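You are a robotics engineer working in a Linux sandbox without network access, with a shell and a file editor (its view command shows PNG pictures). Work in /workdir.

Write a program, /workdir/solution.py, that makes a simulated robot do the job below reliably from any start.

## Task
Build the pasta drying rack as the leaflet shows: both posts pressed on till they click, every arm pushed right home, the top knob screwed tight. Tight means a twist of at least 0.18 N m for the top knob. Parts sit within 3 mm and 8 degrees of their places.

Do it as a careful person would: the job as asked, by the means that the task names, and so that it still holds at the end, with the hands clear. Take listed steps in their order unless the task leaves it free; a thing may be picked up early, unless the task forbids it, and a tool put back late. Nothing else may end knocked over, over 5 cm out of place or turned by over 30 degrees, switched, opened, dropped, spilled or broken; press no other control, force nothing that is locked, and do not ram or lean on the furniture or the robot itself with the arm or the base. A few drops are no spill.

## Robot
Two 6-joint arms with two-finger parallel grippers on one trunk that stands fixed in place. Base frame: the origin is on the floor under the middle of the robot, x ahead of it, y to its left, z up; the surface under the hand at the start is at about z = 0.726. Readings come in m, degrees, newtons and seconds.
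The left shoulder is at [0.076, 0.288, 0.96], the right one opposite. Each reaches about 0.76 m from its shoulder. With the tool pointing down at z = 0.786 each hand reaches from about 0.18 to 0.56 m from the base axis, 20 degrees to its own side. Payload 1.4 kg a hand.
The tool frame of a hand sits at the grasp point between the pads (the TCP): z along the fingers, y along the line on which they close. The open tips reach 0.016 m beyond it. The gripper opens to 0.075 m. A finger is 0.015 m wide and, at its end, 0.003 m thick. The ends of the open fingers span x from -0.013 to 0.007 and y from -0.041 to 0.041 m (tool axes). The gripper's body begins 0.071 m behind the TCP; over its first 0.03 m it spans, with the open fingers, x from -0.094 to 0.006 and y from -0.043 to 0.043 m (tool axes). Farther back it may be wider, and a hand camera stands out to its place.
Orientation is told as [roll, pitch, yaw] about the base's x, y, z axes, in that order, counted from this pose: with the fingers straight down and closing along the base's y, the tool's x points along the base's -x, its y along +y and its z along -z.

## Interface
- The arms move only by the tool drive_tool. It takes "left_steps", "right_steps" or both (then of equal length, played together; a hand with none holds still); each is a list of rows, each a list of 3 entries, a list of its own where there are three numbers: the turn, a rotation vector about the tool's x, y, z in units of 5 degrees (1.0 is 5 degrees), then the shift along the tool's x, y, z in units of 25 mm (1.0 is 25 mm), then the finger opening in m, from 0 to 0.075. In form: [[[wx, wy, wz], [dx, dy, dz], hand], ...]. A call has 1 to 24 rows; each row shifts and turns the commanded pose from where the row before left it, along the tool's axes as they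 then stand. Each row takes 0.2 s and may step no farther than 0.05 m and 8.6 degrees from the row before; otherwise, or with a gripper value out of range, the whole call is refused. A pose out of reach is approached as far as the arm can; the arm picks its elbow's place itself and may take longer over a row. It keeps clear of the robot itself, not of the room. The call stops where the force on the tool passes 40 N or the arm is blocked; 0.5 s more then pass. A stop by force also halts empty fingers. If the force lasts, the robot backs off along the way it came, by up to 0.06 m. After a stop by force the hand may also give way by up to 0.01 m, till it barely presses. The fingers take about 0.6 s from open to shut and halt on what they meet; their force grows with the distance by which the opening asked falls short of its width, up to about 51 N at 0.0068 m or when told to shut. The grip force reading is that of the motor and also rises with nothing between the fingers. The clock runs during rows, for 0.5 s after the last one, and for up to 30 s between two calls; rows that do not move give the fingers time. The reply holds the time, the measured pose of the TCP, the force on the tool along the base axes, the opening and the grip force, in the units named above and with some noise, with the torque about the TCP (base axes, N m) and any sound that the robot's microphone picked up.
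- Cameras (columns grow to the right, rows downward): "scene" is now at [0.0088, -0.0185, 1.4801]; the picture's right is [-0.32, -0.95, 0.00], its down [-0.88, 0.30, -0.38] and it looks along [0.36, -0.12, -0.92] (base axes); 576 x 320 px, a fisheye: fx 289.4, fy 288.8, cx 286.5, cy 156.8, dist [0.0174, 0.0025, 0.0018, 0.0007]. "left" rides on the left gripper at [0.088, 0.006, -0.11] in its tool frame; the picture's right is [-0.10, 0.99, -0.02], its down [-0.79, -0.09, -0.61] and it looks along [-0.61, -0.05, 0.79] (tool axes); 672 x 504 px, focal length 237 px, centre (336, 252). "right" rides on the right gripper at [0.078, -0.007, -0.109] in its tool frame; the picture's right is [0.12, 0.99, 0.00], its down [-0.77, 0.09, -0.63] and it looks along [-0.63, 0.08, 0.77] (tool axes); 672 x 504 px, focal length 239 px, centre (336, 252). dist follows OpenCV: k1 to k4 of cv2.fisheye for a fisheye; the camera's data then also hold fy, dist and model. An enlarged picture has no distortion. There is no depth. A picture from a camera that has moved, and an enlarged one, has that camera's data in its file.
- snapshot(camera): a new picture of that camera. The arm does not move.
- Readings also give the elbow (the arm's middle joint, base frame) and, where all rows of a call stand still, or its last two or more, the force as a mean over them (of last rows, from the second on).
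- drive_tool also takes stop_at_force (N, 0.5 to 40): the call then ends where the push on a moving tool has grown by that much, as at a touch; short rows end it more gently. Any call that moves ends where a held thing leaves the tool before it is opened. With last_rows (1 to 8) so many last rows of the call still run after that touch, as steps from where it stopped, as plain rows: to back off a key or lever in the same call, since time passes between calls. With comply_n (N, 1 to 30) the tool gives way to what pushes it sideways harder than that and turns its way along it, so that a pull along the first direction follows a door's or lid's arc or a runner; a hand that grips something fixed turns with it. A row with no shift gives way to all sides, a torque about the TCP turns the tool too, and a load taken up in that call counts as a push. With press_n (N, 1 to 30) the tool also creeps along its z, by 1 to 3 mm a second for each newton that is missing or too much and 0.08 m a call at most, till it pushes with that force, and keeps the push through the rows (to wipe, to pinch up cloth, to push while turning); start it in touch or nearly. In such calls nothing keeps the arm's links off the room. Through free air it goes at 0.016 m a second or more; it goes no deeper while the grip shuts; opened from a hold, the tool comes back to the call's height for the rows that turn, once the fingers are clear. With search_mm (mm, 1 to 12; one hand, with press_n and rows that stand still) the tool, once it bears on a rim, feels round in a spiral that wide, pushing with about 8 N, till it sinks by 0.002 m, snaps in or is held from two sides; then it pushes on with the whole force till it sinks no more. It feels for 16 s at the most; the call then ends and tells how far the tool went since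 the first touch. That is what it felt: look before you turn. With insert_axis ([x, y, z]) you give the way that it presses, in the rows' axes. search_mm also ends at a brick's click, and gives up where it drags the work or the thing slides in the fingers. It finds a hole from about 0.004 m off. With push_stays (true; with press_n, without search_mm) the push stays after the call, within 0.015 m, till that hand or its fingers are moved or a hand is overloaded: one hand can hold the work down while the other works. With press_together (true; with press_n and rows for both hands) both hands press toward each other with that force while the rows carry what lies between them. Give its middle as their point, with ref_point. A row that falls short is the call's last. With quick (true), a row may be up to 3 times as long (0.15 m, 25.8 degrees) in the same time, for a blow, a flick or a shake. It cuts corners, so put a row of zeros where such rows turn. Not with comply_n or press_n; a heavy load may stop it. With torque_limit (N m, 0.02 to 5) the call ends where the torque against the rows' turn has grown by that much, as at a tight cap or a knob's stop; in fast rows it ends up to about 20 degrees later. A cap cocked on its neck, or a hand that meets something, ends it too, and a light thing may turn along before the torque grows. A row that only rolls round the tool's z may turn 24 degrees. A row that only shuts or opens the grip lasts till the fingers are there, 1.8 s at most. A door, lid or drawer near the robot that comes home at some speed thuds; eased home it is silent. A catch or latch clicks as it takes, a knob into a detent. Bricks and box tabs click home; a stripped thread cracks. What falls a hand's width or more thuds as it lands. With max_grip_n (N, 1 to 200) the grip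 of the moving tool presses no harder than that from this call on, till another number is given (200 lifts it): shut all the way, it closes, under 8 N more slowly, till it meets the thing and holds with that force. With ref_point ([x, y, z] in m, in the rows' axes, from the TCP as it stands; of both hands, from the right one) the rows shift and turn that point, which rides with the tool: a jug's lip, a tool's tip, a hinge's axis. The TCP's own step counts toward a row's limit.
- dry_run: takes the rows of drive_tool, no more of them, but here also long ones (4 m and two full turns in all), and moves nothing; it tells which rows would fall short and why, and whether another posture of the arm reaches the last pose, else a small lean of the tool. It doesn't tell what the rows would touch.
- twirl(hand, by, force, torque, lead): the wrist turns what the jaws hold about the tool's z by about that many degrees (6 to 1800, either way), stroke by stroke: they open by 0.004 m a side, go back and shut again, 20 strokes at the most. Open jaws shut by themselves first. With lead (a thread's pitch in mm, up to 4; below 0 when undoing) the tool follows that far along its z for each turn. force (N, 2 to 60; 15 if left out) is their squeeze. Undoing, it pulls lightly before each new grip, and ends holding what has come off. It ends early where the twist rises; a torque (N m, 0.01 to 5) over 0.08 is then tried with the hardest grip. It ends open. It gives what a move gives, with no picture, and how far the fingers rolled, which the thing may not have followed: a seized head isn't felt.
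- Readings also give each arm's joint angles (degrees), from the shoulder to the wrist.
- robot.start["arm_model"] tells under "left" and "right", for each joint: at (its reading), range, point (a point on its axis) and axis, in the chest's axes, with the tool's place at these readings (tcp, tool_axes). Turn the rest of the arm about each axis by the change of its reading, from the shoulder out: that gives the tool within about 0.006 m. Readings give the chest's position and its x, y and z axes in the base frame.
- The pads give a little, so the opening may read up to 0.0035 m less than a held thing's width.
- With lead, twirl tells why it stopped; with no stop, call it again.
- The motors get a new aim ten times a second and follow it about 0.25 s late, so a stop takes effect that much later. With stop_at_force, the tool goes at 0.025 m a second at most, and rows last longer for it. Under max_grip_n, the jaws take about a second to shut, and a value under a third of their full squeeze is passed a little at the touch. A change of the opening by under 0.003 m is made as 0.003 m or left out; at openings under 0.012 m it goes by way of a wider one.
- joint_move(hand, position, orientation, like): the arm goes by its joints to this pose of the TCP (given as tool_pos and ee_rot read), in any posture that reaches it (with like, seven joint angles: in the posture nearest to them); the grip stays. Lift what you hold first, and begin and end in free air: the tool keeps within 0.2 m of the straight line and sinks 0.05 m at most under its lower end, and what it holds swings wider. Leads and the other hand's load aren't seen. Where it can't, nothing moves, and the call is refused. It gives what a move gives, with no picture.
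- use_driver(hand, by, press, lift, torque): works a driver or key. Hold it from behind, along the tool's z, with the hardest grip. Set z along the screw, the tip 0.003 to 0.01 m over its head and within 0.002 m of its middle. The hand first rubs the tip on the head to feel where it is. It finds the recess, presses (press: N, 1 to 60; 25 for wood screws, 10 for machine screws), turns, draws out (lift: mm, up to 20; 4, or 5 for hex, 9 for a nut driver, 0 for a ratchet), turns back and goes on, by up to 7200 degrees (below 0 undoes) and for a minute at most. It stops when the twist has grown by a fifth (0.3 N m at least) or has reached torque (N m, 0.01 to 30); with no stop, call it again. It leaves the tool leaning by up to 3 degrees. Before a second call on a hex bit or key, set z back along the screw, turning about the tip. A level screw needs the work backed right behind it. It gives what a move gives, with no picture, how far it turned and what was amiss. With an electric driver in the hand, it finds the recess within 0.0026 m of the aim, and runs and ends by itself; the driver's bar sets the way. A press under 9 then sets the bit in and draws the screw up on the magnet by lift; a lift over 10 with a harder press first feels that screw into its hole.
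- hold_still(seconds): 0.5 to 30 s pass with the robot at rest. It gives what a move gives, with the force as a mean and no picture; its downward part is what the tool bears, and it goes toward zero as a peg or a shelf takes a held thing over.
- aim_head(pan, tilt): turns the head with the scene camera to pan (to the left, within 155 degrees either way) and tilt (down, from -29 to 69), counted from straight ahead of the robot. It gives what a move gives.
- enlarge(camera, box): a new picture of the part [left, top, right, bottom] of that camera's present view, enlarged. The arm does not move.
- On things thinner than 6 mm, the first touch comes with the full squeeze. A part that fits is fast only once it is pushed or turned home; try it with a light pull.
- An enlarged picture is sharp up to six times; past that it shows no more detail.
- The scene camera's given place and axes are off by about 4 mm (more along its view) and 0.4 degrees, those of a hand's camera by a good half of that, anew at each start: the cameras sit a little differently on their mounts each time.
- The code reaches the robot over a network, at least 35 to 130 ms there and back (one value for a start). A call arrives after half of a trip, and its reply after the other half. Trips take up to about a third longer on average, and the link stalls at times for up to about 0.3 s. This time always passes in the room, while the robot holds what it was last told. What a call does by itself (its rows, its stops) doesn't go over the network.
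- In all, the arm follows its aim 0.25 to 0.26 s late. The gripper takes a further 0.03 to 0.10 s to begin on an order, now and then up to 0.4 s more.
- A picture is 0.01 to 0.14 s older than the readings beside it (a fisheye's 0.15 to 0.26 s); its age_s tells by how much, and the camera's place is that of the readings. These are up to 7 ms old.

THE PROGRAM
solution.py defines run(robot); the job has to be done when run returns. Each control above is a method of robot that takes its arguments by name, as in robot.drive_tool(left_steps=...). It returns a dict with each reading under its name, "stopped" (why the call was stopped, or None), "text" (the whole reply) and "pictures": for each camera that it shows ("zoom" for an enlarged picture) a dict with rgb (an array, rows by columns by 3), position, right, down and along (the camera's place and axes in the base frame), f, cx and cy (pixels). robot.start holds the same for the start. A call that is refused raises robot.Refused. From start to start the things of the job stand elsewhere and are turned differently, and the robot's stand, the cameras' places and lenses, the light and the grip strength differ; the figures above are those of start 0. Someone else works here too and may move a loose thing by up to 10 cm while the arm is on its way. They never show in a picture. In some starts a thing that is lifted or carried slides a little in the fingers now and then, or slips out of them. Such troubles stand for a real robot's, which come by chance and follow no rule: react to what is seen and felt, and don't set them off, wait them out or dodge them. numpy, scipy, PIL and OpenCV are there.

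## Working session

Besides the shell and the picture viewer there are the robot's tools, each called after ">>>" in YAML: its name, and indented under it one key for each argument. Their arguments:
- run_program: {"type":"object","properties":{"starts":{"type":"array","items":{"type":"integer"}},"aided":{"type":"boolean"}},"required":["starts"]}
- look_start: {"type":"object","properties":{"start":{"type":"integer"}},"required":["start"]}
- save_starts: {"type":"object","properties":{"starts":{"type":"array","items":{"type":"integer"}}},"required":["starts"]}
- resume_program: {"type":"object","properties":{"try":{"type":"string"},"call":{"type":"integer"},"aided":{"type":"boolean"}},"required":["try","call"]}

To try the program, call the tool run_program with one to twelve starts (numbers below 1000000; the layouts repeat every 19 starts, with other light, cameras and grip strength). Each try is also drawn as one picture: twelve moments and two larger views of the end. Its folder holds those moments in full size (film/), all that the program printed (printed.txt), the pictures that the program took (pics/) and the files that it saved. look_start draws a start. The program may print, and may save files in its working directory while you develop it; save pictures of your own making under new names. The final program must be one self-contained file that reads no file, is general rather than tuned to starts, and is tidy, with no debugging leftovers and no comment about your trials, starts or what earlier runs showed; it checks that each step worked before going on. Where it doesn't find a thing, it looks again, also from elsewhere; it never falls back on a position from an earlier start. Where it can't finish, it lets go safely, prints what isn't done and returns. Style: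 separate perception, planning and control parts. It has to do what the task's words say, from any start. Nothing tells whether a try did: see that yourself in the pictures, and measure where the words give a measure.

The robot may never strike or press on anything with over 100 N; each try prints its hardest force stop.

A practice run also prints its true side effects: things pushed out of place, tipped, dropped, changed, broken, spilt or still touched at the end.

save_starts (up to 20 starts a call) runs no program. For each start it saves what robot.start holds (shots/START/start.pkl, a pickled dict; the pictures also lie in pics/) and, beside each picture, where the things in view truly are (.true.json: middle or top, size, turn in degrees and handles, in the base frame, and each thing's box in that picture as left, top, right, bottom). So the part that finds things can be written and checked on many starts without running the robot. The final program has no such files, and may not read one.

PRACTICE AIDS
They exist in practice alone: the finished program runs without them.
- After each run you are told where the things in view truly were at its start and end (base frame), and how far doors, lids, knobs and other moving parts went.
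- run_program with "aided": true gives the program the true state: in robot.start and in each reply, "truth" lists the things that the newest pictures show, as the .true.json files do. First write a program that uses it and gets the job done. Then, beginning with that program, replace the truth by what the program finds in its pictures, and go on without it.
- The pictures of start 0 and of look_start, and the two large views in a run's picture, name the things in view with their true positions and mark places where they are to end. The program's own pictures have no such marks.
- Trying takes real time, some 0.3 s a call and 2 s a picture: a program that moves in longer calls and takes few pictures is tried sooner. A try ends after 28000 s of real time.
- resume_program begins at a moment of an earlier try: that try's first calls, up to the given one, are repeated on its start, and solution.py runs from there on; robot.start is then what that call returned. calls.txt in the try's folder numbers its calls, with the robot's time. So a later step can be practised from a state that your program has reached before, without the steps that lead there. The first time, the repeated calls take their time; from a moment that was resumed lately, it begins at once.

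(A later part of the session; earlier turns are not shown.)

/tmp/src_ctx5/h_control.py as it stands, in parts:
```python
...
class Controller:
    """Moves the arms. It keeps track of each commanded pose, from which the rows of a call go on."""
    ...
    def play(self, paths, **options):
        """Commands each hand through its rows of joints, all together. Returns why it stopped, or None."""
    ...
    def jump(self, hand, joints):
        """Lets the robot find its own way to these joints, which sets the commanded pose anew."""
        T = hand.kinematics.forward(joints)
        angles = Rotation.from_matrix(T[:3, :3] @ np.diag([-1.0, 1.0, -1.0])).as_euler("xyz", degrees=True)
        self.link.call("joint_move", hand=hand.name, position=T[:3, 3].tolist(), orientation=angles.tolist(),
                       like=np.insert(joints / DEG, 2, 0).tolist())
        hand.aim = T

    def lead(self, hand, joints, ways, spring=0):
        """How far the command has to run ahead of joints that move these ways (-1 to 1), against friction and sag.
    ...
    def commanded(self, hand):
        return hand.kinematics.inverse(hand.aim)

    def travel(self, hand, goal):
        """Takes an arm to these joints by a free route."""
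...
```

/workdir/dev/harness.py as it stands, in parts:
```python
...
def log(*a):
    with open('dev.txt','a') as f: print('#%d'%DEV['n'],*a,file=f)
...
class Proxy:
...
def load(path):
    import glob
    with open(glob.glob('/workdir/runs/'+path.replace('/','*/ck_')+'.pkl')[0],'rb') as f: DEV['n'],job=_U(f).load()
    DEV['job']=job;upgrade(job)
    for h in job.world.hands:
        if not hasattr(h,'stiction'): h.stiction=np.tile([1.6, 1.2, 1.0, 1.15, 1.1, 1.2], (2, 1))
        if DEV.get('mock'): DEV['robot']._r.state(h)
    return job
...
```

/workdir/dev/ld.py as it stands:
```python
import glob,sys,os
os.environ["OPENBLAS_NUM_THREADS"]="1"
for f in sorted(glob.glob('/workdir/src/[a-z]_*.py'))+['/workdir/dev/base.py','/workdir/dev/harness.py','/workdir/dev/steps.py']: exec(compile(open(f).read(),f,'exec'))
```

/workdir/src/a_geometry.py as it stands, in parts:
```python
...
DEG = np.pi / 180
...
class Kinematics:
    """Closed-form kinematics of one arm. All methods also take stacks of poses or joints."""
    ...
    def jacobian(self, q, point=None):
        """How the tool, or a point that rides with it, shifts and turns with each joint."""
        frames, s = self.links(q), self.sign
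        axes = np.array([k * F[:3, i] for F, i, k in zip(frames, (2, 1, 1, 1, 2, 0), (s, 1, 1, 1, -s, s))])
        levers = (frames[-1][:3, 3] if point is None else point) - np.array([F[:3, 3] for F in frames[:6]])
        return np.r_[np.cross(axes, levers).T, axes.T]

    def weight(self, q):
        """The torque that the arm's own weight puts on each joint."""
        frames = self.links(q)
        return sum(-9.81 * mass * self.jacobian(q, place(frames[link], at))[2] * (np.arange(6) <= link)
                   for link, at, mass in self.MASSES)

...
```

View /workdir/runs/037_start0/film.png

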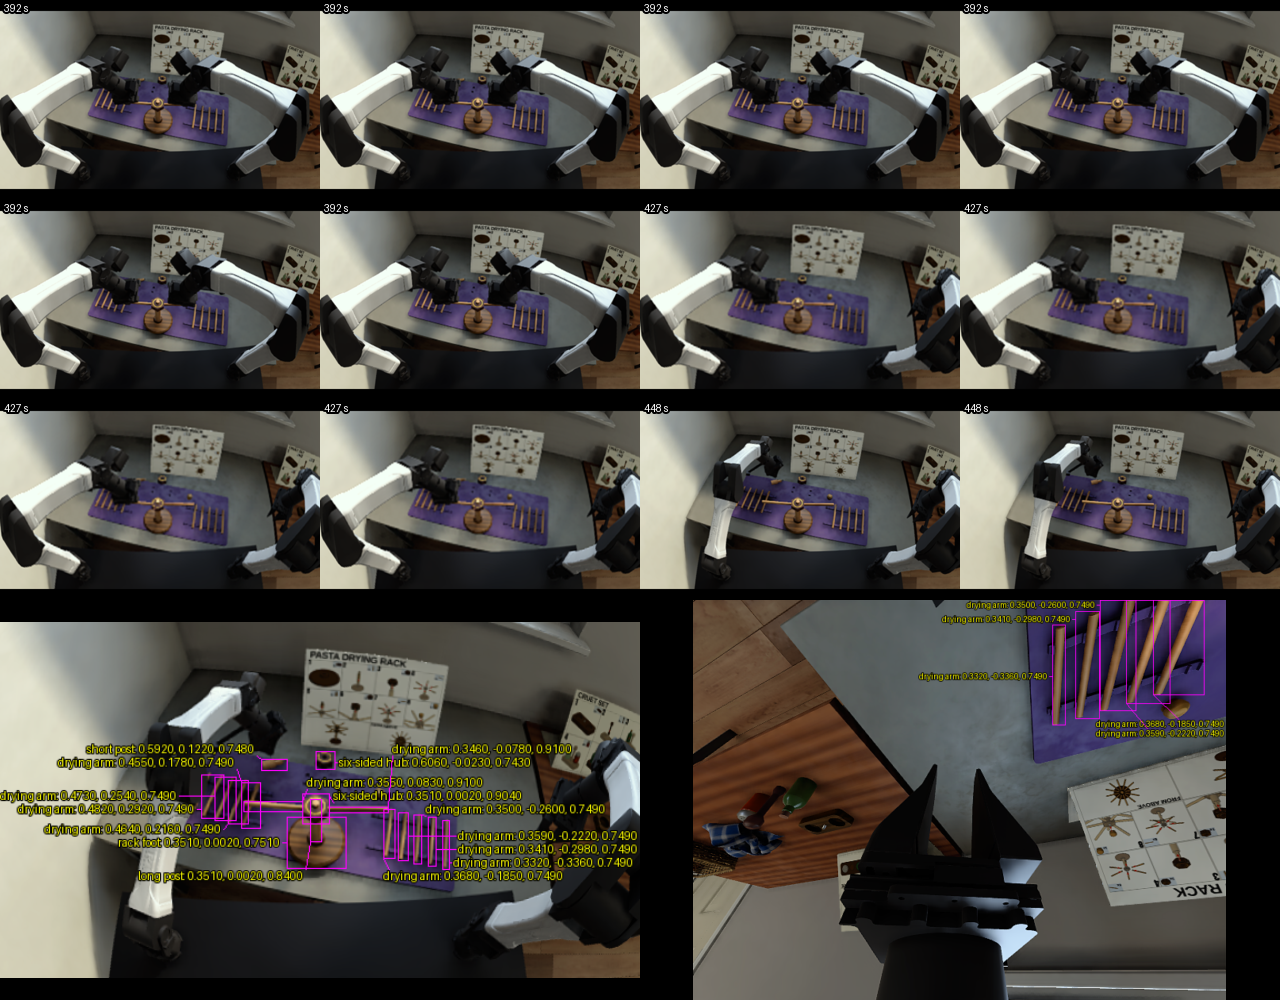

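```bash
cd /workdir && cat dev/jl.py; cat > /tmp/v.py <<'E'
exec(open('/workdir/dev/ld.py').read())
np.set_printoptions(precision=2)
for run,lo,hi in(('037',299,313),):
  for r in np.loadtxt(glob.glob(f'runs/{run}*/jl.txt')[0]):
    if not lo<=r[0]<=hi: continue
    k=Kinematics('left' if r[1]>0 else 'right',[0,0,.96]);a,q,F=r[3:9],r[9:15],r[15:21]
    print(int(r[0]),(q/DEG).round(1)[1:4],((a-q)/DEG),-(k.jacobian(q).T@F)/Controller.STIFFNESS/DEG,(k.weight(q)/Controller.STIFFNESS/DEG)[1:4])
E
python /tmp/v.py; sed -n 303,306p runs/037*/calls.txt | cut -c1-200
```

```text
import numpy as np,sys,glob
np.set_printoptions(precision=2,suppress=True,linewidth=190,sign=' ',floatmode='fixed')
d=np.atleast_2d(np.loadtxt(sorted(glob.glob(f'/workdir/runs/{sys.argv[1]}*/jl.txt'))[-1]));D=180/np.pi
a,b=(int(sys.argv[2]),int(sys.argv[3])) if len(sys.argv)>3 else (0,1e9)
prev={}
for r in d:
    q=r[9:15]
    if a<=r[0]<=b: print(int(r[0]),'LR'[int(r[1]<0)],'c-q',(r[3:9]-q)*D,'dq',(q-prev.get(r[1],q))*D,'F',r[15:18],r[18:21])
    prev[r[1]]=q
300 [65.1 42.  57.2] [-0.45  2.92 -4.05  0.45 -0.96  0.54] [ -0.5   -1.52  -2.45 -17.61   0.25  -2.96] [8.38 3.52 2.47]
303 [70.3 45.7 47.6] [-0.05 -0.6   0.61 -0.35 -0.07  0.07] [-0.34 -0.53 -0.67 -3.98  0.62 -0.63] [8.52 3.48 2.55]
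304 [69.1 46.8 47.2] [-0.    0.54 -1.    0.42 -0.13 -0.06] [ 0.34  0.6   0.83  5.17 -0.98  1.16] [8.5  3.49 2.63]
305 [69.2 48.1 46.4] [ 0.03  0.02 -1.25  0.39  0.17  0.15] [ 0.51  0.85  1.41  9.41 -1.24  1.52] [8.48 3.47 2.56]
306 [69.1 48.2 45.8] [-0.08 -0.18 -0.77  0.38  0.03 -0.15] [-0.26 -0.15  0.17  2.28  0.47  0.33] [8.48 3.47 2.62]
307 [69.2 48.  46. ] [-0.04 -0.33 -0.56  0.18 -0.12 -0.09] [ 0.47 -0.23 -0.04  0.58 -1.29  0.19] [8.48 3.47 2.61]
308 [69.2 46.2 47.1] [-0.06 -0.3   1.1  -0.75 -0.01  0.13] [ 0.39  0.77  1.2   7.98 -0.88  1.38] [8.51 3.5  2.71]
309 [70.4 46.1 47.6] [-0.04 -1.03  0.24 -0.45 -0.29 -0.28] [ 0.32  0.51  1.19  9.07 -0.97  1.4 ] [8.52 3.47 2.49]
310 [69.5 45.8 47.4] [ 0.06  0.01  0.22  0.09 -0.1  -0.02] [-0.18 -0.79 -1.12 -7.09  0.42 -1.14] [8.52 3.5  2.69]
311 [69.4 47.5 46.8] [ 0.11 -0.3  -0.64 -0.08  0.08 -0.01] [ 0.18 -0.47 -0.54 -3.06 -0.41 -0.43] [8.49 3.47 2.54]
312 [69.5 47.4 46.9] [ 0.03 -0.36 -0.5  -0.18 -0.02 -0.07] [-0.07 -0.09 -0.08 -0.4  -0.01  0.14] [8.49 3.47 2.54]
313 [65.9 43.7 54.7] [ 0.05 -0.02 -0.68  0.07  0.05  0.05] [ 0.1  -0.21 -0.12 -0.25 -0.41 -0.08] [8.4  3.51 2.46]
303 434.0 s drive_tool
304 435.1 s drive_tool
305 436.3 s drive_tool
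306 437.5 s drive_tool
```

```bash
cd /workdir && cat > dev/t1.py <<'E'
def run(robot):
    Proxy(robot);job=load('011/cal');w=job.world;c=job.control;s=job.skills;h=w.hands[0]
    np.set_printoptions(precision=2,floatmode='fixed',sign=' ')
    q0=np.array([5,62,44,57,80,0])*DEG
    c.travel(h,q0);log('start',(h.joints-q0)/DEG)
    def pulse(j,a,n):
        q=h.joints;base=q+c.lead(h,q,0);k=base+np.eye(6)[j]*a*DEG
        c.play({h:[k]*n+[base]});return (h.joints-q)/DEG
    for j,amps in((1,(1.8,2.2,2.6,3.0,3.5)),(2,(1.0,1.4,1.8,2.2,2.6))):
        for n in(1,2):
            c.jump(h,h.joints+c.lead(h,h.joints,0))
            for a in amps: log('J%d'%(j+1),n,a,*[pulse(j,sg*a,n)[1:4] for sg in(-1,1,-1,1)],(h.joints[2]/DEG).round())
    c.jump(h,q0)
    for d in(-4,-4,4,4,4,4,-4,-4):
        q0=q0+np.array([0,-.5,1,-.5,0,0])*d*DEG*2;c.play({h:list(np.linspace(c.commanded(h),q0,8))});a=(h.joints-q0)/DEG
        c.play({h:[q0]*6});log('radial',(q0[2]/DEG).round(),a[1:4],((h.joints-q0)/DEG)[1:4])
E
dev/mk dev/t1.py
```

```text
(no output)
```

>>> resume_program:
  try: "011_start0"
  call: 40

```text
start 0: the program ran to its end; ended at 205 s after 103 calls; force stops 0; side effects: none; picture: runs/038_start0/film.png
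truly, at the start (base frame, m): rack foot middle [0.36, -0.001, 0.751], turned -114.0 degrees; six-sided hub middle [0.606, -0.023, 0.743], turned -156.0 degrees; drying arm middle [0.446, 0.141, 0.749], turned 167.0 degrees; drying arm middle [0.455, 0.178, 0.749], turned 167.0 degrees; drying arm middle [0.464, 0.216, 0.749], turned 167.0 degrees; drying arm middle [0.473, 0.254, 0.749], turned 167.0 degrees; drying arm middle [0.482, 0.292, 0.749], turned 167.0 degrees; drying arm middle [0.491, 0.329, 0.749], turned 167.0 degrees; six-sided hub middle [0.503, -0.329, 0.747], turned -67.0 degrees; drying arm middle [0.377, -0.147, 0.749], turned 167.0 degrees; drying arm middle [0.368, -0.185, 0.749], turned 167.0 degrees; drying arm middle [0.359, -0.222, 0.749], turned 167.0 degrees; drying arm middle [0.35, -0.26, 0.749], turned 167.0 degrees; drying arm middle [0.341, -0.298, 0.749], turned 167.0 degrees; drying arm middle [0.332, -0.336, 0.749], turned 167.0 degrees; long post middle [0.524, -0.03, 0.748], turned 167.0 degrees
truly, at the end (base frame, m): rack foot middle [0.36, -0.001, 0.751], turned -114.0 degrees; six-sided hub middle [0.606, -0.023, 0.743], turned -156.0 degrees; drying arm middle [0.446, 0.141, 0.749], turned 167.0 degrees; drying arm middle [0.455, 0.178, 0.749], turned 167.0 degrees; drying arm middle [0.464, 0.216, 0.749], turned 167.0 degrees; drying arm middle [0.473, 0.254, 0.749], turned 167.0 degrees; drying arm middle [0.482, 0.292, 0.749], turned 167.0 degrees; drying arm middle [0.491, 0.329, 0.749], turned 167.0 degrees; six-sided hub middle [0.503, -0.329, 0.747], turned -67.0 degrees; drying arm middle [0.377, -0.147, 0.749], turned 167.0 degrees; drying arm middle [0.368, -0.185, 0.749], turned 167.0 degrees; drying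 arm middle [0.359, -0.222, 0.749], turned 167.0 degrees; drying arm middle [0.35, -0.26, 0.749], turned 167.0 degrees; drying arm middle [0.341, -0.298, 0.749], turned 167.0 degrees; drying arm middle [0.332, -0.336, 0.749], turned 167.0 degrees; long post middle [0.524, -0.03, 0.748], turned 167.0 degrees
```

```bash
cd /workdir && cut -c1-150 runs/038*/dev.txt
```

```text
#42 start [-0.18 -0.77  1.09 -0.23  0.29 -0.04]
#47 J2 1 1.8 [ 0.01  0.42 -0.19] [ 0.03  0.36 -0.26] [-0.01  0.24 -0.06] [ 0.02  0.01 -0.01] 46.0
#51 J2 1 2.2 [-0.04  0.01 -0.07] [ 0.01  0.01 -0.10] [-0.01 -0.03 -0.04] [ 0.04 -0.26  0.03] 46.0
#55 J2 1 2.6 [-0.04 -0.31  0.12] [ 0.03 -0.06  0.01] [-0.03  0.04 -0.02] [ 0.05 -0.08  0.00] 45.0
#59 J2 1 3.0 [-0.03 -0.01  0.02] [ 0.53 -0.12  0.04] [-0.92  1.29 -0.69] [ 0.03  1.50 -0.69] 48.0
#63 J2 1 3.5 [-0.97  0.59 -0.48] [ 0.08  0.09 -0.19] [-0.95  0.84 -0.31] [ 0.03  0.58 -0.24] 50.0
#68 J2 2 1.8 [-0.00  0.03  0.02] [ 0.15 -0.06  0.00] [-0.03  0.02 -0.04] [ 0.01  0.04 -0.01] 50.0
#72 J2 2 2.2 [-0.74  0.25 -0.17] [ 0.04  0.33 -0.09] [-0.38 -0.01  0.02] [-0.00  0.00  0.01] 51.0
#76 J2 2 2.6 [-1.06  0.82 -0.32] [ 0.18  0.07 -0.00] [-1.28  0.61 -0.20] [ 0.13  0.61 -0.32] 53.0
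#80 J2 2 3.0 [-1.07 -0.01  0.01] [ 1.42 -0.00  0.01] [-1.75 -0.01 -0.04] [ 0.53  0.48 -0.19] 53.0
#84 J2 2 3.5 [-1.97  0.43 -0.27] [ 1.09  0.49 -0.20] [-1.70  0.06 -0.05] [ 1.22  0.17 -0.04] 55.0
#89 J3 1 1.0 [ 0.01  0.01 -0.00] [-0.00  0.00  0.00] [ 0.00 -0.00 -0.00] [-0.01  0.06 -0.04] 55.0
#93 J3 1 1.4 [-0.00  0.05 -0.04] [-0.01  0.53 -0.06] [ 0.05 -0.06  0.02] [-0.02  0.29 -0.02] 55.0
#97 J3 1 1.8 [ 0.01 -0.21 -0.01] [-0.00  0.00  0.00] [-0.02 -0.01  0.00] [ 0.01  0.77 -0.02] 56.0
#101 J3 1 2.2 [ 0.01 -0.47 -0.12] [-0.04  1.64 -0.20] [ 0.05 -0.69 -0.03] [ 0.00  0.79 -0.01] 57.0
#105 J3 1 2.6 [-0.01 -0.43 -0.01] [ 0.01  0.42  0.00] [-0.03 -0.60  0.02] [-0.02  0.93  0.03] 58.0
#110 J3 2 1.0 [ 0.05 -0.07  0.00] [ 0.01  0.00 -0.00] [-0.02 -0.42  0.00] [-0.02  0.05 -0.03] 57.0
#114 J3 2 1.4 [ 0.01 -0.58  0.00] [ 0.01  0.32  0.04] [-0.01 -0.47  0.01] [-0.01  0.47 -0.03] 57.0
#118 J3 2 1.8 [-0.02 -0.21  0.01] [ 0.04  0.58 -0.01] [-0.01 -1.24  0.06] [-0.01  0.92  0.02] 57.0
#122 J3 2 2.2 [-0.02 -0.02 -0.03] [ 0.02  1.40 -0.04] [ 0.03 -1.14 -0.01] [-0.02  0.86 -0.04] 58.0
#126 J3 2 2.6 [ 0.00  0.20 -0.13] [-0.02  0.74  0.06] [ 0.06 -1.27  0.00] [-0.03  0.58  0.08] 58.0
#129 radial 36.0 [-2.50  2.98 -1.62] [-2.23  2.44 -1.24]
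#131 radial 28.0 [-1.79  1.87 -1.35] [-1.52  1.39 -0.90]
#133 radial 36.0 [ 1.78 -0.34  0.36] [ 1.79 -0.33  0.18]
#135 radial 44.0 [ 1.81 -0.29  0.30] [ 1.76 -0.24  0.11]
#137 radial 52.0 [ 2.18 -1.36  0.85] [ 1.99 -0.91  0.50]
#139 radial 60.0 [ 1.94 -0.94  0.65] [ 1.68 -0.56  0.45]
#141 radial 52.0 [-1.62  1.24 -0.91] [-1.59  1.26 -0.63]
#143 radial 44.0 [-1.60  1.33 -0.98] [-1.61  1.40 -0.79]
```

```bash
cd /workdir && wc -l src/*.py dev/*.py && cat src/a_geometry.py src/c_parts.py src/c_world.py
```

```text
   212 src/a_geometry.py
   104 src/b_shapes.py
   170 src/c_parts.py
   162 src/c_world.py
   233 src/d_vision.py
   214 src/e_survey.py
   208 src/f_eyes.py
   347 src/g_planning.py
   191 src/h_control.py
   208 src/i_skills.py
   149 src/j_job.py
    11 dev/a1.py
    36 dev/base.py
    19 dev/c1.py
    18 dev/c2.py
     9 dev/ed.py
    34 dev/f1.py
    16 dev/f2.py
    18 dev/f3.py
    13 dev/g1.py
    43 dev/harness.py
     9 dev/jl.py
    10 dev/k1.py
    36 dev/k2.py
    17 dev/k3.py
    10 dev/k4.py
    12 dev/k5.py
    24 dev/k6.py
     3 dev/ld.py
    36 dev/mock.py
    19 dev/montage.py
    12 dev/mz.py
    16 dev/ortho.py
     8 dev/p1.py
    19 dev/p2.py
    26 dev/p3.py
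    48 dev/parts0.py
    11 dev/q.py
    18 dev/refine.py
    13 dev/s0.py
    24 dev/s1.py
    24 dev/s2.py
    15 dev/s3.py
    18 dev/steps.py
   105 dev/steps_old.py
     7 dev/t.py
    16 dev/t1.py
  2971 total
import contextlib
import itertools

import cv2
import numpy as np
from scipy.linalg import block_diag
from scipy.optimize import least_squares
from scipy.spatial import ConvexHull
from scipy.spatial.transform import Rotation

# ======================================================================================
# Geometry: poses are 4 x 4 matrices, lengths are metres, angles are radians
# ======================================================================================

MM = 0.001
DEG = np.pi / 180
X, Y, Z = np.eye(3)
HANDS = ("left", "right")


def unit(v):
    v = np.asarray(v, float)
    return v / (np.linalg.norm(v, axis=-1, keepdims=True) + 1e-12)


def norm(v):
    return np.linalg.norm(v, axis=-1)


def wrap(angle, period=2 * np.pi):
    return (angle + period / 2) % period - period / 2


def heading(v):
    return np.arctan2(v[..., 1], v[..., 0])


def rot_exp(v):
    return cv2.Rodrigues(np.asarray(v, float))[0]


def rot_log(rotation):
    return Rotation.from_matrix(rotation[..., :3, :3]).as_rotvec()


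def pose(rotation=np.eye(3), position=(0, 0, 0)):
    T = np.eye(4)
    T[:3, :3], T[:3, 3] = rotation[:3, :3], position
    return T


def shift(*v):
    return pose(position=np.ravel(v))


def turn(axis, angle):
    """Rotation about coordinate axis 0, 1 or 2; an array of angles gives an array of poses."""
    angle = np.asarray(angle, float)
    T = np.tile(np.eye(4), angle.shape + (1, 1))
    i, j = (axis + 1) % 3, (axis + 2) % 3
    T[..., i, i] = T[..., j, j] = np.cos(angle)
    T[..., j, i] = np.sin(angle)
    T[..., i, j] = -T[..., j, i]
    return T


def inv(T):
    return np.linalg.inv(T)


def place(T, points):
    return np.asarray(points, float) @ T[:3, :3].T + T[:3, 3]


def nudge(step):
    """The pose of a small step: three shifts, then a rotation vector."""
    return pose(rot_exp(step[3:6]), step[:3])


def gap(T):
    """The inverse of nudge."""
    return np.r_[T[:3, 3], rot_log(T)]


def difference(A, B):
    """The shift and the turn that take pose B to pose A, in the axes that both are given in."""
    return np.r_[A[:3, 3] - B[:3, 3], rot_log(A @ inv(B))]


def frame(z_axis, x_hint, position=(0, 0, 0)):
    z = unit(z_axis)
    y = unit(np.cross(z, x_hint))
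    return pose(np.c_[np.cross(y, z), y, z], position)


def blend(A, B, t):
    rotation = A[:3, :3] @ rot_exp(t * rot_log(inv(A) @ B))
    return pose(rotation, (1 - t) * A[:3, 3] + t * B[:3, 3])


def respun(A, B):
    """The turn about its own z axis that brings pose A nearest to pose B."""
    M = inv(A) @ B
    return turn(2, np.arctan2(M[1, 0] - M[0, 1], M[0, 0] + M[1, 1]))


def angle_between(a, b):
    return np.arccos(np.clip(unit(a) @ unit(b), -1, 1))


def units(mm, degrees):
    return np.r_[np.broadcast_to(mm, 3) * MM, np.broadcast_to(degrees, 3) * DEG]


def spread(mm, degrees, about=np.eye(4)):
    """The covariance of a pose that is unsure by so much along and round the axes of a frame fixed in it."""
    R = about[:3, :3]
    root = np.block([[R, np.cross(about[:3, 3], R.T).T], [0 * R, R]]) * units(mm, degrees)
    return root @ root.T


class Node:
    """A frame in a tree of poses."""

    def __init__(self, local, parent=None, shape=None):
        self.local, self.parent, self.shape = local, parent, shape

    @property
    def world(self):
        return self.local if self.parent is None else self.parent.world @ self.local

    @world.setter
    def world(self, T):
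        self.local = T if self.parent is None else inv(self.parent.world) @ T

    def attach(self, parent):
        T = self.world
        self.parent = parent
        self.world = T

    def chain(self):
        return [self] + (self.parent.chain() if self.parent else [])


class Kinematics:
    """Closed-form kinematics of one arm. All methods also take stacks of poses or joints."""

    LIMITS = np.array([[-148, 173], [-88, 118], [2, 175], [-88, 88], [2, 178], [-118, 118]]) * DEG
    SHOULDER, UPPER, FORE, WRIST = 0.02, 0.264, (0.245, 0.06), 0.074
    TOOL = turn(1, np.pi / 2) @ shift(0.044, 0, 0.1663)
    MASSES = ((1, (0, 0, 0.13), 1.3), (2, (0.12, 0, 0.05), 0.9), (3, (0.05, 0, 0.02), 0.45), (6, (-0.035, 0, -0.1), 0.9))

    def __init__(self, hand, chest):
        self.sign = 1 if hand == "right" else -1
        self.base = np.add(chest, (0.06, -0.3 * self.sign, 0))

    def links(self, q):
        """The frames of the six joints and of the tool."""
        q, s = np.moveaxis(np.asarray(q, float), -1, 0), self.sign
        steps = [shift(self.base) @ turn(2, s * q[0]),
                 shift(self.SHOULDER, 0, 0) @ turn(1, q[1]),
                 shift(0, 0, self.UPPER) @ turn(1, q[2] - np.pi / 2),
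                 shift(self.FORE[0], 0, self.FORE[1]) @ turn(1, q[3]),
                 shift(self.WRIST, 0, 0) @ turn(2, -s * (q[4] - np.pi / 2)),
                 turn(0, s * q[5]), self.TOOL]
        return list(itertools.accumulate(steps, np.matmul))

    def forward(self, q):
        return self.links(q)[-1]

    def inverse(self, T):
        """Joint angles for a tool pose, nan where it is beyond the arm's length."""
        W = T @ inv(self.TOOL)
        w = W[..., :3, 3] - self.base
        swing = heading(w)
        M = turn(2, -swing) @ W
        pitch = np.arctan2(-M[..., 2, 0], M[..., 0, 0])
        yaw = np.arcsin(np.clip(M[..., 1, 0], -1, 1))
        roll = np.arctan2(-M[..., 1, 2], M[..., 1, 1])
        out = norm(w[..., :2]) - self.SHOULDER - self.WRIST * np.cos(pitch)
        up = w[..., 2] + self.WRIST * np.sin(pitch)
        a, b, c = self.UPPER, np.hypot(*self.FORE), np.hypot(out, up)
        with np.errstate(invalid="ignore"):
            lift = np.arctan2(out, up) - np.arccos((a * a + c * c - b * b) / (2 * a * c))
            bend = np.arccos((c * c - a * a - b * b) / (2 * a * b)) + np.arctan2(self.FORE[1], self.FORE[0])
        s = self.sign
        return np.stack([s * swing, lift, bend, pitch - lift - bend + np.pi / 2, np.pi / 2 - s * yaw, s * roll], -1)

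    def jacobian(self, q, point=None):
        """How the tool, or a point that rides with it, shifts and turns with each joint."""
        frames, s = self.links(q), self.sign
        axes = np.array([k * F[:3, i] for F, i, k in zip(frames, (2, 1, 1, 1, 2, 0), (s, 1, 1, 1, -s, s))])
        levers = (frames[-1][:3, 3] if point is None else point) - np.array([F[:3, 3] for F in frames[:6]])
        return np.r_[np.cross(axes, levers).T, axes.T]

    def weight(self, q):
        """The torque that the arm's own weight puts on each joint."""
        frames = self.links(q)
        return sum(-9.81 * mass * self.jacobian(q, place(frames[link], at))[2] * (np.arange(6) <= link)
                   for link, at, mass in self.MASSES)

    def margin(self, q):
        """How far the joints are from their ends and from a stretched elbow; below 0 is out of reach."""
        room = np.minimum(q - self.LIMITS[:, 0], self.LIMITS[:, 1] - q) - np.array([0, 0, 22, 0, 8, 0]) * DEG
        return np.nan_to_num(room.min(-1), nan=-1.0)


def read_pose(reply, hand):
    rotation = Rotation.from_euler("xyz", reply[hand + "_ee_rot"], degrees=True).as_matrix()
    return pose(rotation @ np.diag([-1.0, 1.0, -1.0]), reply[hand + "_tool_pos"])


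def box(x, y, z):
    return np.array(list(itertools.product(x, y, z)), float) * MM


def prism(axis, centre, radius, span):
    """The corners of an eight-sided stand-in for a cylinder along a coordinate axis; lengths in mm."""
    spokes = turn(axis, (np.arange(8) + 0.5) * np.pi / 4)[:, :3, (axis + 1) % 3] * radius * 1.08
    return np.vstack([spokes + centre + np.eye(3)[axis] * end for end in span]) * MM


def beads(start, end, radius):
    """A row of overlapping balls, each as x, y, z and radius."""
    count = 1 + int(np.ceil(norm(np.subtract(end, start)) / (1.2 * radius)))
    return np.c_[np.linspace(start, end, count), np.full(count, radius)]


def wreath(reach, z, radius, count):
    return np.c_[turn(2, (np.arange(count) + 0.5) * 2 * np.pi / count)[:, :3, 0] * reach + z * Z, np.full(count, radius)]


def place_balls(T, balls):
    return np.c_[place(T, balls[:, :3]), balls[:, 3]]


class Kit:
    """The rack's parts. Each stands on its origin with z up; sizes are in mm of a kit of scale 1."""

    COUNT = {"foot": 1, "long post": 1, "hub": 2, "arm": 12, "short post": 1, "knob": 1}
    HEIGHT = {"foot": 31.9, "long post": 180, "hub": 24.3, "arm": 140.6, "short post": 72, "knob": 29}
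    HEX, HUB_FLAT, HOLE_HEIGHT, HOLE_SLOPE, HOLE_DEPTH = 7.5, 26.25, 14.2, 4 * DEG, 15.2
    SEATS = {("long post", "foot"): (17.2, 0), ("hub", "long post"): (142.3, 0), ("short post", "long post"): (166.6, 0),
             ("hub", "short post"): (37, 30), ("knob", "short post"): (61.3, 0)}
    ENTRY = {"long post": 14.7, "hub": 37.7, "arm": HOLE_DEPTH, "short post": 13.4, "knob": 10.7}
    MASS = {"foot": 0.19, "long post": 0.05, "hub": 0.035, "arm": 0.009, "short post": 0.015, "knob": 0.01}
    BOARD, BOARD_THICK = (149.3, 385.7), 9

    def __init__(self, scale):
        self.resize(scale)

    def resize(self, scale):
        self.mm = scale * MM
        self.shapes = {kind: Shape(pale=kind not in ("foot", "hub")) for kind in self.COUNT}
        foot, post, hub, arm, stub, knob = self.shapes.values()
        six, flat = self.HEX, self.HUB_FLAT

        self._turned(foot, [(0.4, 75, 0), (11.1, 75, 0.3), (16, 67.85, 1)])
        self._turned(foot, [(16, 22.2, 0), (31.3, 20.6, 0.5), (31.9, 19.9, 0.5)], None, (False, True))
        foot.add_mark(shift(31.9 * self.mm * Z), six * self.mm, 0, 2.0)
        foot.balls = np.r_[wreath(66, 8.5, 9, 30), wreath(50, 8.5, 9, 18), wreath(32, 8.5, 9, 12), wreath(12, 22, 10, 8)]

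        self._turned(post, [(0, six - 1.1, 0.5), (1.1, six, 0.5), (14.7, six, 0)], 0, (True, False))
        self._turned(post, [(14.7, 12, 0.5), (15.7, 13, 0.5), (141.3, 13, 0.5), (142.3, 12, 0.5)])
        self._turned(post, [(142.3, six, 0), (178.9, six, 0.5), (180, six - 1.1, 0.5)], 0, (False, True))
        post.balls = np.r_[beads(8 * Z, 8 * Z, 8.5), beads(25 * Z, 132 * Z, 13), beads(150 * Z, 172 * Z, 8.5)]

        self._turned(hub, [(0, flat - 0.8, 0.5), (0.8, flat, 0.5), (23.5, flat, 0.5), (24.3, flat - 0.8, 0.5)], 0)
        for radius, phase in ((17.5, None), (20.75, None), (six, 0)):
            hub.add_mark(shift(24.3 * self.mm * Z), radius * self.mm, phase)
        hub.add_mark(turn(0, np.pi), six * self.mm, 0)
        for k in range(6):
            hub.add_mark(self.mouth(k) @ turn(1, self.HOLE_SLOPE), 6 * self.mm)
        hub.balls = np.r_[wreath(18, 12, 12.5, 6), beads(12 * Z, 12 * Z, 12.5)]

        self._turned(arm, [(0, 4.7, 0.3), (0.8, 5.5, 0.3), (139.8, 5.5, 0.3), (140.6, 4.7, 0.3)])
        arm.balls = beads(4 * Z, 136.6 * Z, 5.8)

        self._turned(stub, [(0, 12, 0.5), (1, 13, 0.5), (36, 13, 0.5), (37, 12, 0.5)])
        self._turned(stub, [(37, six, 0), (59.2, six, 0.5), (60.3, six - 1.1, 0.5)], np.pi / 6, (False, True))
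        self._turned(stub, [(60.3, 3, 0), (72, 3, 0)], None, (False, True))
        stub.add_mark(turn(0, np.pi), six * self.mm, 0)
        stub.balls = np.r_[beads(11 * Z, 26 * Z, 13), beads(44 * Z, 53 * Z, 8.5), beads(64 * Z, 68 * Z, 4)]

        self._turned(knob, [(0, 12.1, 0.5), (6.75, 12.1, 0), (11, 15, 0), (21, 15, 0), (27, 10.25, 0), (29, 6, 0)])
        knob.balls = beads(15 * Z, 15 * Z, 15)

        board = self.shapes["board"] = Shape()
        (a, b), gaps = self.BOARD, (-1, 1)
        board.add_piece(box((-a, a), (-b, b), (-self.BOARD_THICK, 0)) * scale)
        for i in gaps:
            board.add_line(*(np.array([i * a, j * (b - 15), 0]) * self.mm for j in gaps), Z, Z, 1.0, 8 * MM)
            board.add_line(*(np.array([j * (a - 15), i * b, 0]) * self.mm for j in gaps), Z, Z, 1.0, 4 * MM)
        rails = [beads((x, i * 142, 7), (x, i * 352, 7), 7.5) for x in (23, -71) for i in gaps]
        board.balls = np.vstack(rails + [(x, i * 49, 6, 7) for x in (76, 106) for i in gaps])
        for shape in self.shapes.values():
            shape.balls = shape.balls * self.mm

    def _turned(self, shape, profile, phase=None, ends=(True, True)):
        shape.add_turned([(z * self.mm, r * self.mm, weight) for z, r, weight in profile], phase, ends)

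    def seats(self, kind, under):
        """The poses that a part may have when it is home on the part under it."""
        if kind == "arm":
            return [self.mouth(k) @ shift(-self.HOLE_DEPTH * self.mm * Z) for k in range(6)]
        height, phase = self.SEATS[kind, under]
        return [shift(height * self.mm * Z) @ turn(2, (phase + 60 * k) * DEG) for k in range(6)]

    def mouth(self, k):
        """The mouth of a hub's k-th hole, with z pointing out along the hole."""
        at = np.array([self.HUB_FLAT, 0, self.HOLE_HEIGHT]) * self.mm
        return turn(2, k * np.pi / 3) @ shift(at) @ turn(1, np.pi / 2 - self.HOLE_SLOPE)


class Part(Node):
    """A part of the kit. Its parent is None while it lies loose, else the hand or the part that carries it."""

    def __init__(self, kind, kit, T):
        self.kind, self.kit, self.local, self.parent = kind, kit, T, None
        self.seat, self.home = None, False

    @property
    def shape(self):
        return self.kit.shapes[self.kind]

    @property
    def middle(self):
        return place(self.world, self.shape.centre)

    @property
    def corners(self):
        return place(self.world, self.shape.corners)

    @property
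    def balls(self):
        return place_balls(self.world, self.shape.balls)

    @property
    def offset(self):
        """How far it is from its seat on the part under it."""
        return gap(inv(self.seat) @ self.local)

    @property
    def astray(self):
        """How far its middle is off the axis of its seat."""
        return norm(place(inv(self.seat) @ self.local, self.shape.centre)[:2])

    def twins(self):
        """The poses that it can't be told from: an arm may go in with either end."""
        if self.kind != "arm" or self.parent is not None:
            return [self.world]
        ends = place(self.world, np.outer((0, Kit.HEIGHT["arm"] * self.kit.mm), Z))
        return [frame(b - a, -Z, a) for a, b in (ends, ends[::-1])]

    @contextlib.contextmanager
    def imagined(self, T):
        """Lets it have another pose for a while."""
        before, self.world = self.local, T
        yield
        self.local = before

    def level_spread(self, across, up, tilt, yaw):
        """The covariance of its pose, told along and round the room's axes."""
        return spread((across, across, up), (tilt, tilt, yaw), inv(self.world) @ shift(self.middle))


class Leaflet(Node):
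    """The card that stands behind the board, as a slab that leans back from its lower edge."""

    WIDTH, HEIGHT, LEAN = 0.4, 0.3, 20 * DEG

    def __init__(self, T):
        super().__init__(T, None, Shape())
        up = self.HEIGHT * np.array([np.sin(self.LEAN), 0, np.cos(self.LEAN)])
        feet = [np.array([0.02, y, 0]) for y in np.linspace(-self.WIDTH / 2, self.WIDTH / 2, 17)]
        self.shape.balls = np.vstack([beads(foot, foot + up, 0.022) for foot in feet])

    def covers(self, point):
        x, y = place(inv(self.world), point)[:2]
        return x > 0.01 and abs(y) < self.WIDTH / 2 + 0.3 * x


def camera_pose(data):
    rotation = Rotation.from_matrix(np.c_[data["right"], data["down"], data["along"]])
    return pose(rotation.as_matrix(), data["position"])


def solid(pieces, rods, slack):
    """A piece of the robot: convex pieces, and rods (two ends and a radius, in mm) that stand in for them."""
    shape = Shape(slack=slack * MM)
    for corners in pieces:
        shape.add_piece(corners)
    shape.balls = np.vstack([beads(*rod) for rod in rods]) * MM
    return shape


def finger_shape(side):
    sections = [box(x, (side * 1.4, side * thick), [z]) for z, x, thick in
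                ((16, (-6, 7), 3), (-15, (-28, 9), 8), (-38, (-45, 10), 17), (-71, (-94, 13), 28))]
    sections[-1] = np.r_[sections[-1], box((-93, 12), (side * 1.4, side * 28), [-57])]
    rods = [((0, side * 3, 10), (3, side * 6, -20), 6), ((-10, side * 3, 0), (-30, side * 5, -30), 6),
            ((0, side * 10, -35), (-35, side * 10, -45), 11), ((0, side * 14, -62), (-80, side * 14, -64), 14)]
    return solid([np.r_[a, b] for a, b in zip(sections, sections[1:])], rods, 1.5)


class Hand:
    """What is known of one arm: its joints and their errors, its camera, its shape and what it holds."""

    OPEN = 0.075

    def __init__(self, name, start):
        self.name, self.side = name, 1 if name == "left" else -1
        self.kinematics = Kinematics(name, start["chest position"])
        self.zero, self.flex = np.zeros(6), np.zeros(6)
        self.stiction = np.tile([1.6, 1.2, 1.0, 1.15, 1.1, 1.2], (2, 1))
        self.opening, self.aim = self.OPEN, None
        self.held = self.origin = self.mate = None
        palm = solid([box((-94, 13), (-45, 45), (-92, -60)), box((-90, -60), (-20, 20), (-115, -90)),
                      prism(2, (-44, 0, 0), 30, (-200, -90)), box((-20, 80), (-6, 6), (-133, -121))],
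                     [((-5, y, -78), (-76, y, -78), 19) for y in (-27, 0, 27)] + [((-44, 0, -100), (-44, 0, -170), 34)], 4)
        self.wrist = Node(np.eye(4))
        self.tool = Node(np.eye(4), self.wrist, palm)
        self.mount = inv(read_pose(start, name)) @ camera_pose(start["pictures"][name])
        housing = solid([box((-15, 15), (-15, 15), (-36, -2))], [((0, 0, -18), (0, 0, -18), 22)], 1)
        self.camera = Node(self.mount, self.tool, housing)
        self.fingers = [Node(np.eye(4), self.tool, finger_shape(side)) for side in (1, -1)]
        self.limbs = [Node(np.eye(4), None, shape) for shape in (
            solid([prism(2, (0, 0, 0), 45, (0, 305))], [((0, 0, 40), (0, 0, 264), 48)], 8),
            solid([box((-40, 275), (-38, 38), (25, 92))], [((0, 0, 40), (245, 0, 60), 42)], 8),
            solid([prism(2, (74, 0, 0), 33, (-45, 80)), box((0, 74), (-38, 38), (-30, 60))], [((74, 0, -15), (74, 0, 50), 36)], 8))]
        self.update(start)

    def update(self, reply):
        self.reading = read_pose(reply, self.name)
        rounded, grain = np.delete(reply[self.name + "_joint angles"], 2) * DEG, units(0.1, 0.1)
        slopes = np.r_[self.kinematics.jacobian(rounded) / grain[:, None], np.eye(6) / grain[3]]
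        misses = np.r_[difference(self.reading, self.kinematics.forward(rounded)) / grain, np.zeros(6)]
        self.joints = rounded + np.linalg.lstsq(slopes, misses, rcond=None)[0]
        self.width = reply[self.name + "_width"]
        self.force = np.array(reply.get(self.name + "_mean force", reply[self.name + "_force"]))
        frames = self.links(self.joints)
        self.wrist.local = frames[-1]
        for limb, T in zip(self.limbs, frames[1:]):
            limb.local = T
        for finger, side in zip(self.fingers, (1, -1)):
            finger.local = shift(side * self.width / 2 * Y)

    def links(self, joints):
        return self.kinematics.links(joints + self.zero - self.flex)

    def pose_at(self, joints):
        """Where the tool truly is at these joint readings."""
        return self.links(joints)[-1] @ self.tool.local

    def solve(self, T):
        """The joint readings at which the tool truly has this pose."""
        return self.kinematics.inverse(T @ inv(self.tool.local)) - self.zero + self.flex

    def ease(self, T):
        return self.kinematics.margin(self.solve(T))

    def carry(self, part):
        part.attach(self.tool)
        self.held, self.origin = part, part.world

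    @property
    def point(self):
        """The frame that matters in a move, in the tool's frame: that of the held part, if any."""
        return self.held.local if self.held else np.eye(4)

    @property
    def bodies(self):
        return [self.tool, self.camera, *self.fingers, *self.limbs]


class World:
    """Everything that is known about the robot and the work."""

    def __init__(self, start):
        self.hands = [Hand(name, start) for name in HANDS]
        self.head = Node(camera_pose(start["pictures"]["scene"]))
        self.scene = Node(np.eye(4), self.head)
        self.plate = Node(shift(start["chest position"]), None, solid(
            [box((-100, 157), (-410, 410), (-90, -70))], [((145, -400, -80), (145, 400, -80), 14)], 6))
        self.kit = Kit(1.0)
        self.board = Part("board", self.kit, shift(0.73 * Z))
        self.leaflet = None
        self.parts = []

    @property
    def top(self):
        return self.board.local[2, 3]

    @property
    def table(self):
        return self.top - Kit.BOARD_THICK * self.kit.mm

    def ground(self, points):
        """The height of the board or of the table under these points."""
        inside = np.abs(place(inv(self.board.world), points)[..., :2]) < np.array(Kit.BOARD) * self.kit.mm
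        return self.table + (self.top - self.table) * inside.all(-1)

    def arm_height(self, point):
        """How high the axis of a drying arm lies here, on the rails or beside them."""
        x, y = place(inv(self.board.world), point)[:2] / self.kit.mm
        return 14 if 137 < abs(y) < 357 and abs(x + 24) < 47 else 5.5

    def plausible(self, point):
        """Whether a loose part may be seen at this point of the table."""
        near = np.abs(place(inv(self.board.world), point)[:2]) < np.array(Kit.BOARD) * self.kit.mm + 0.25
        back = inv(self.plate.world)
        hidden = self.plate.shape.hides(place(back, self.scene.world[:3, 3]), place(back, [point]), 0)[0]
        return near.all() and not hidden and not (self.leaflet and self.leaflet.covers(point))

    def bodies(self):
        return self.parts + [self.plate] + [body for hand in self.hands for body in hand.bodies]

    def loose(self, kind):
        return self.on(None, kind)

    def on(self, under, kind):
        return [part for part in self.parts if part.kind == kind and part.parent is under]

    def arm_in(self, hub, hole):
        """The arm in a hub's hole, or None."""
        way = self.kit.mouth(hole)[:3, 2]
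        return next((arm for arm in self.on(hub, "arm") if arm.seat[:3, 2] @ way > 0.9), None)

    @property
    def foot(self):
        return next((part for part in self.parts if part.kind == "foot"), None)

    @property
    def rack(self):
        return self.carried(self.foot)

    def carried(self, node):
        """The parts that move with this node."""
        return [part for part in self.parts if node in part.chain()]

    def other(self, hand):
        return self.hands[hand is self.hands[0]]
```

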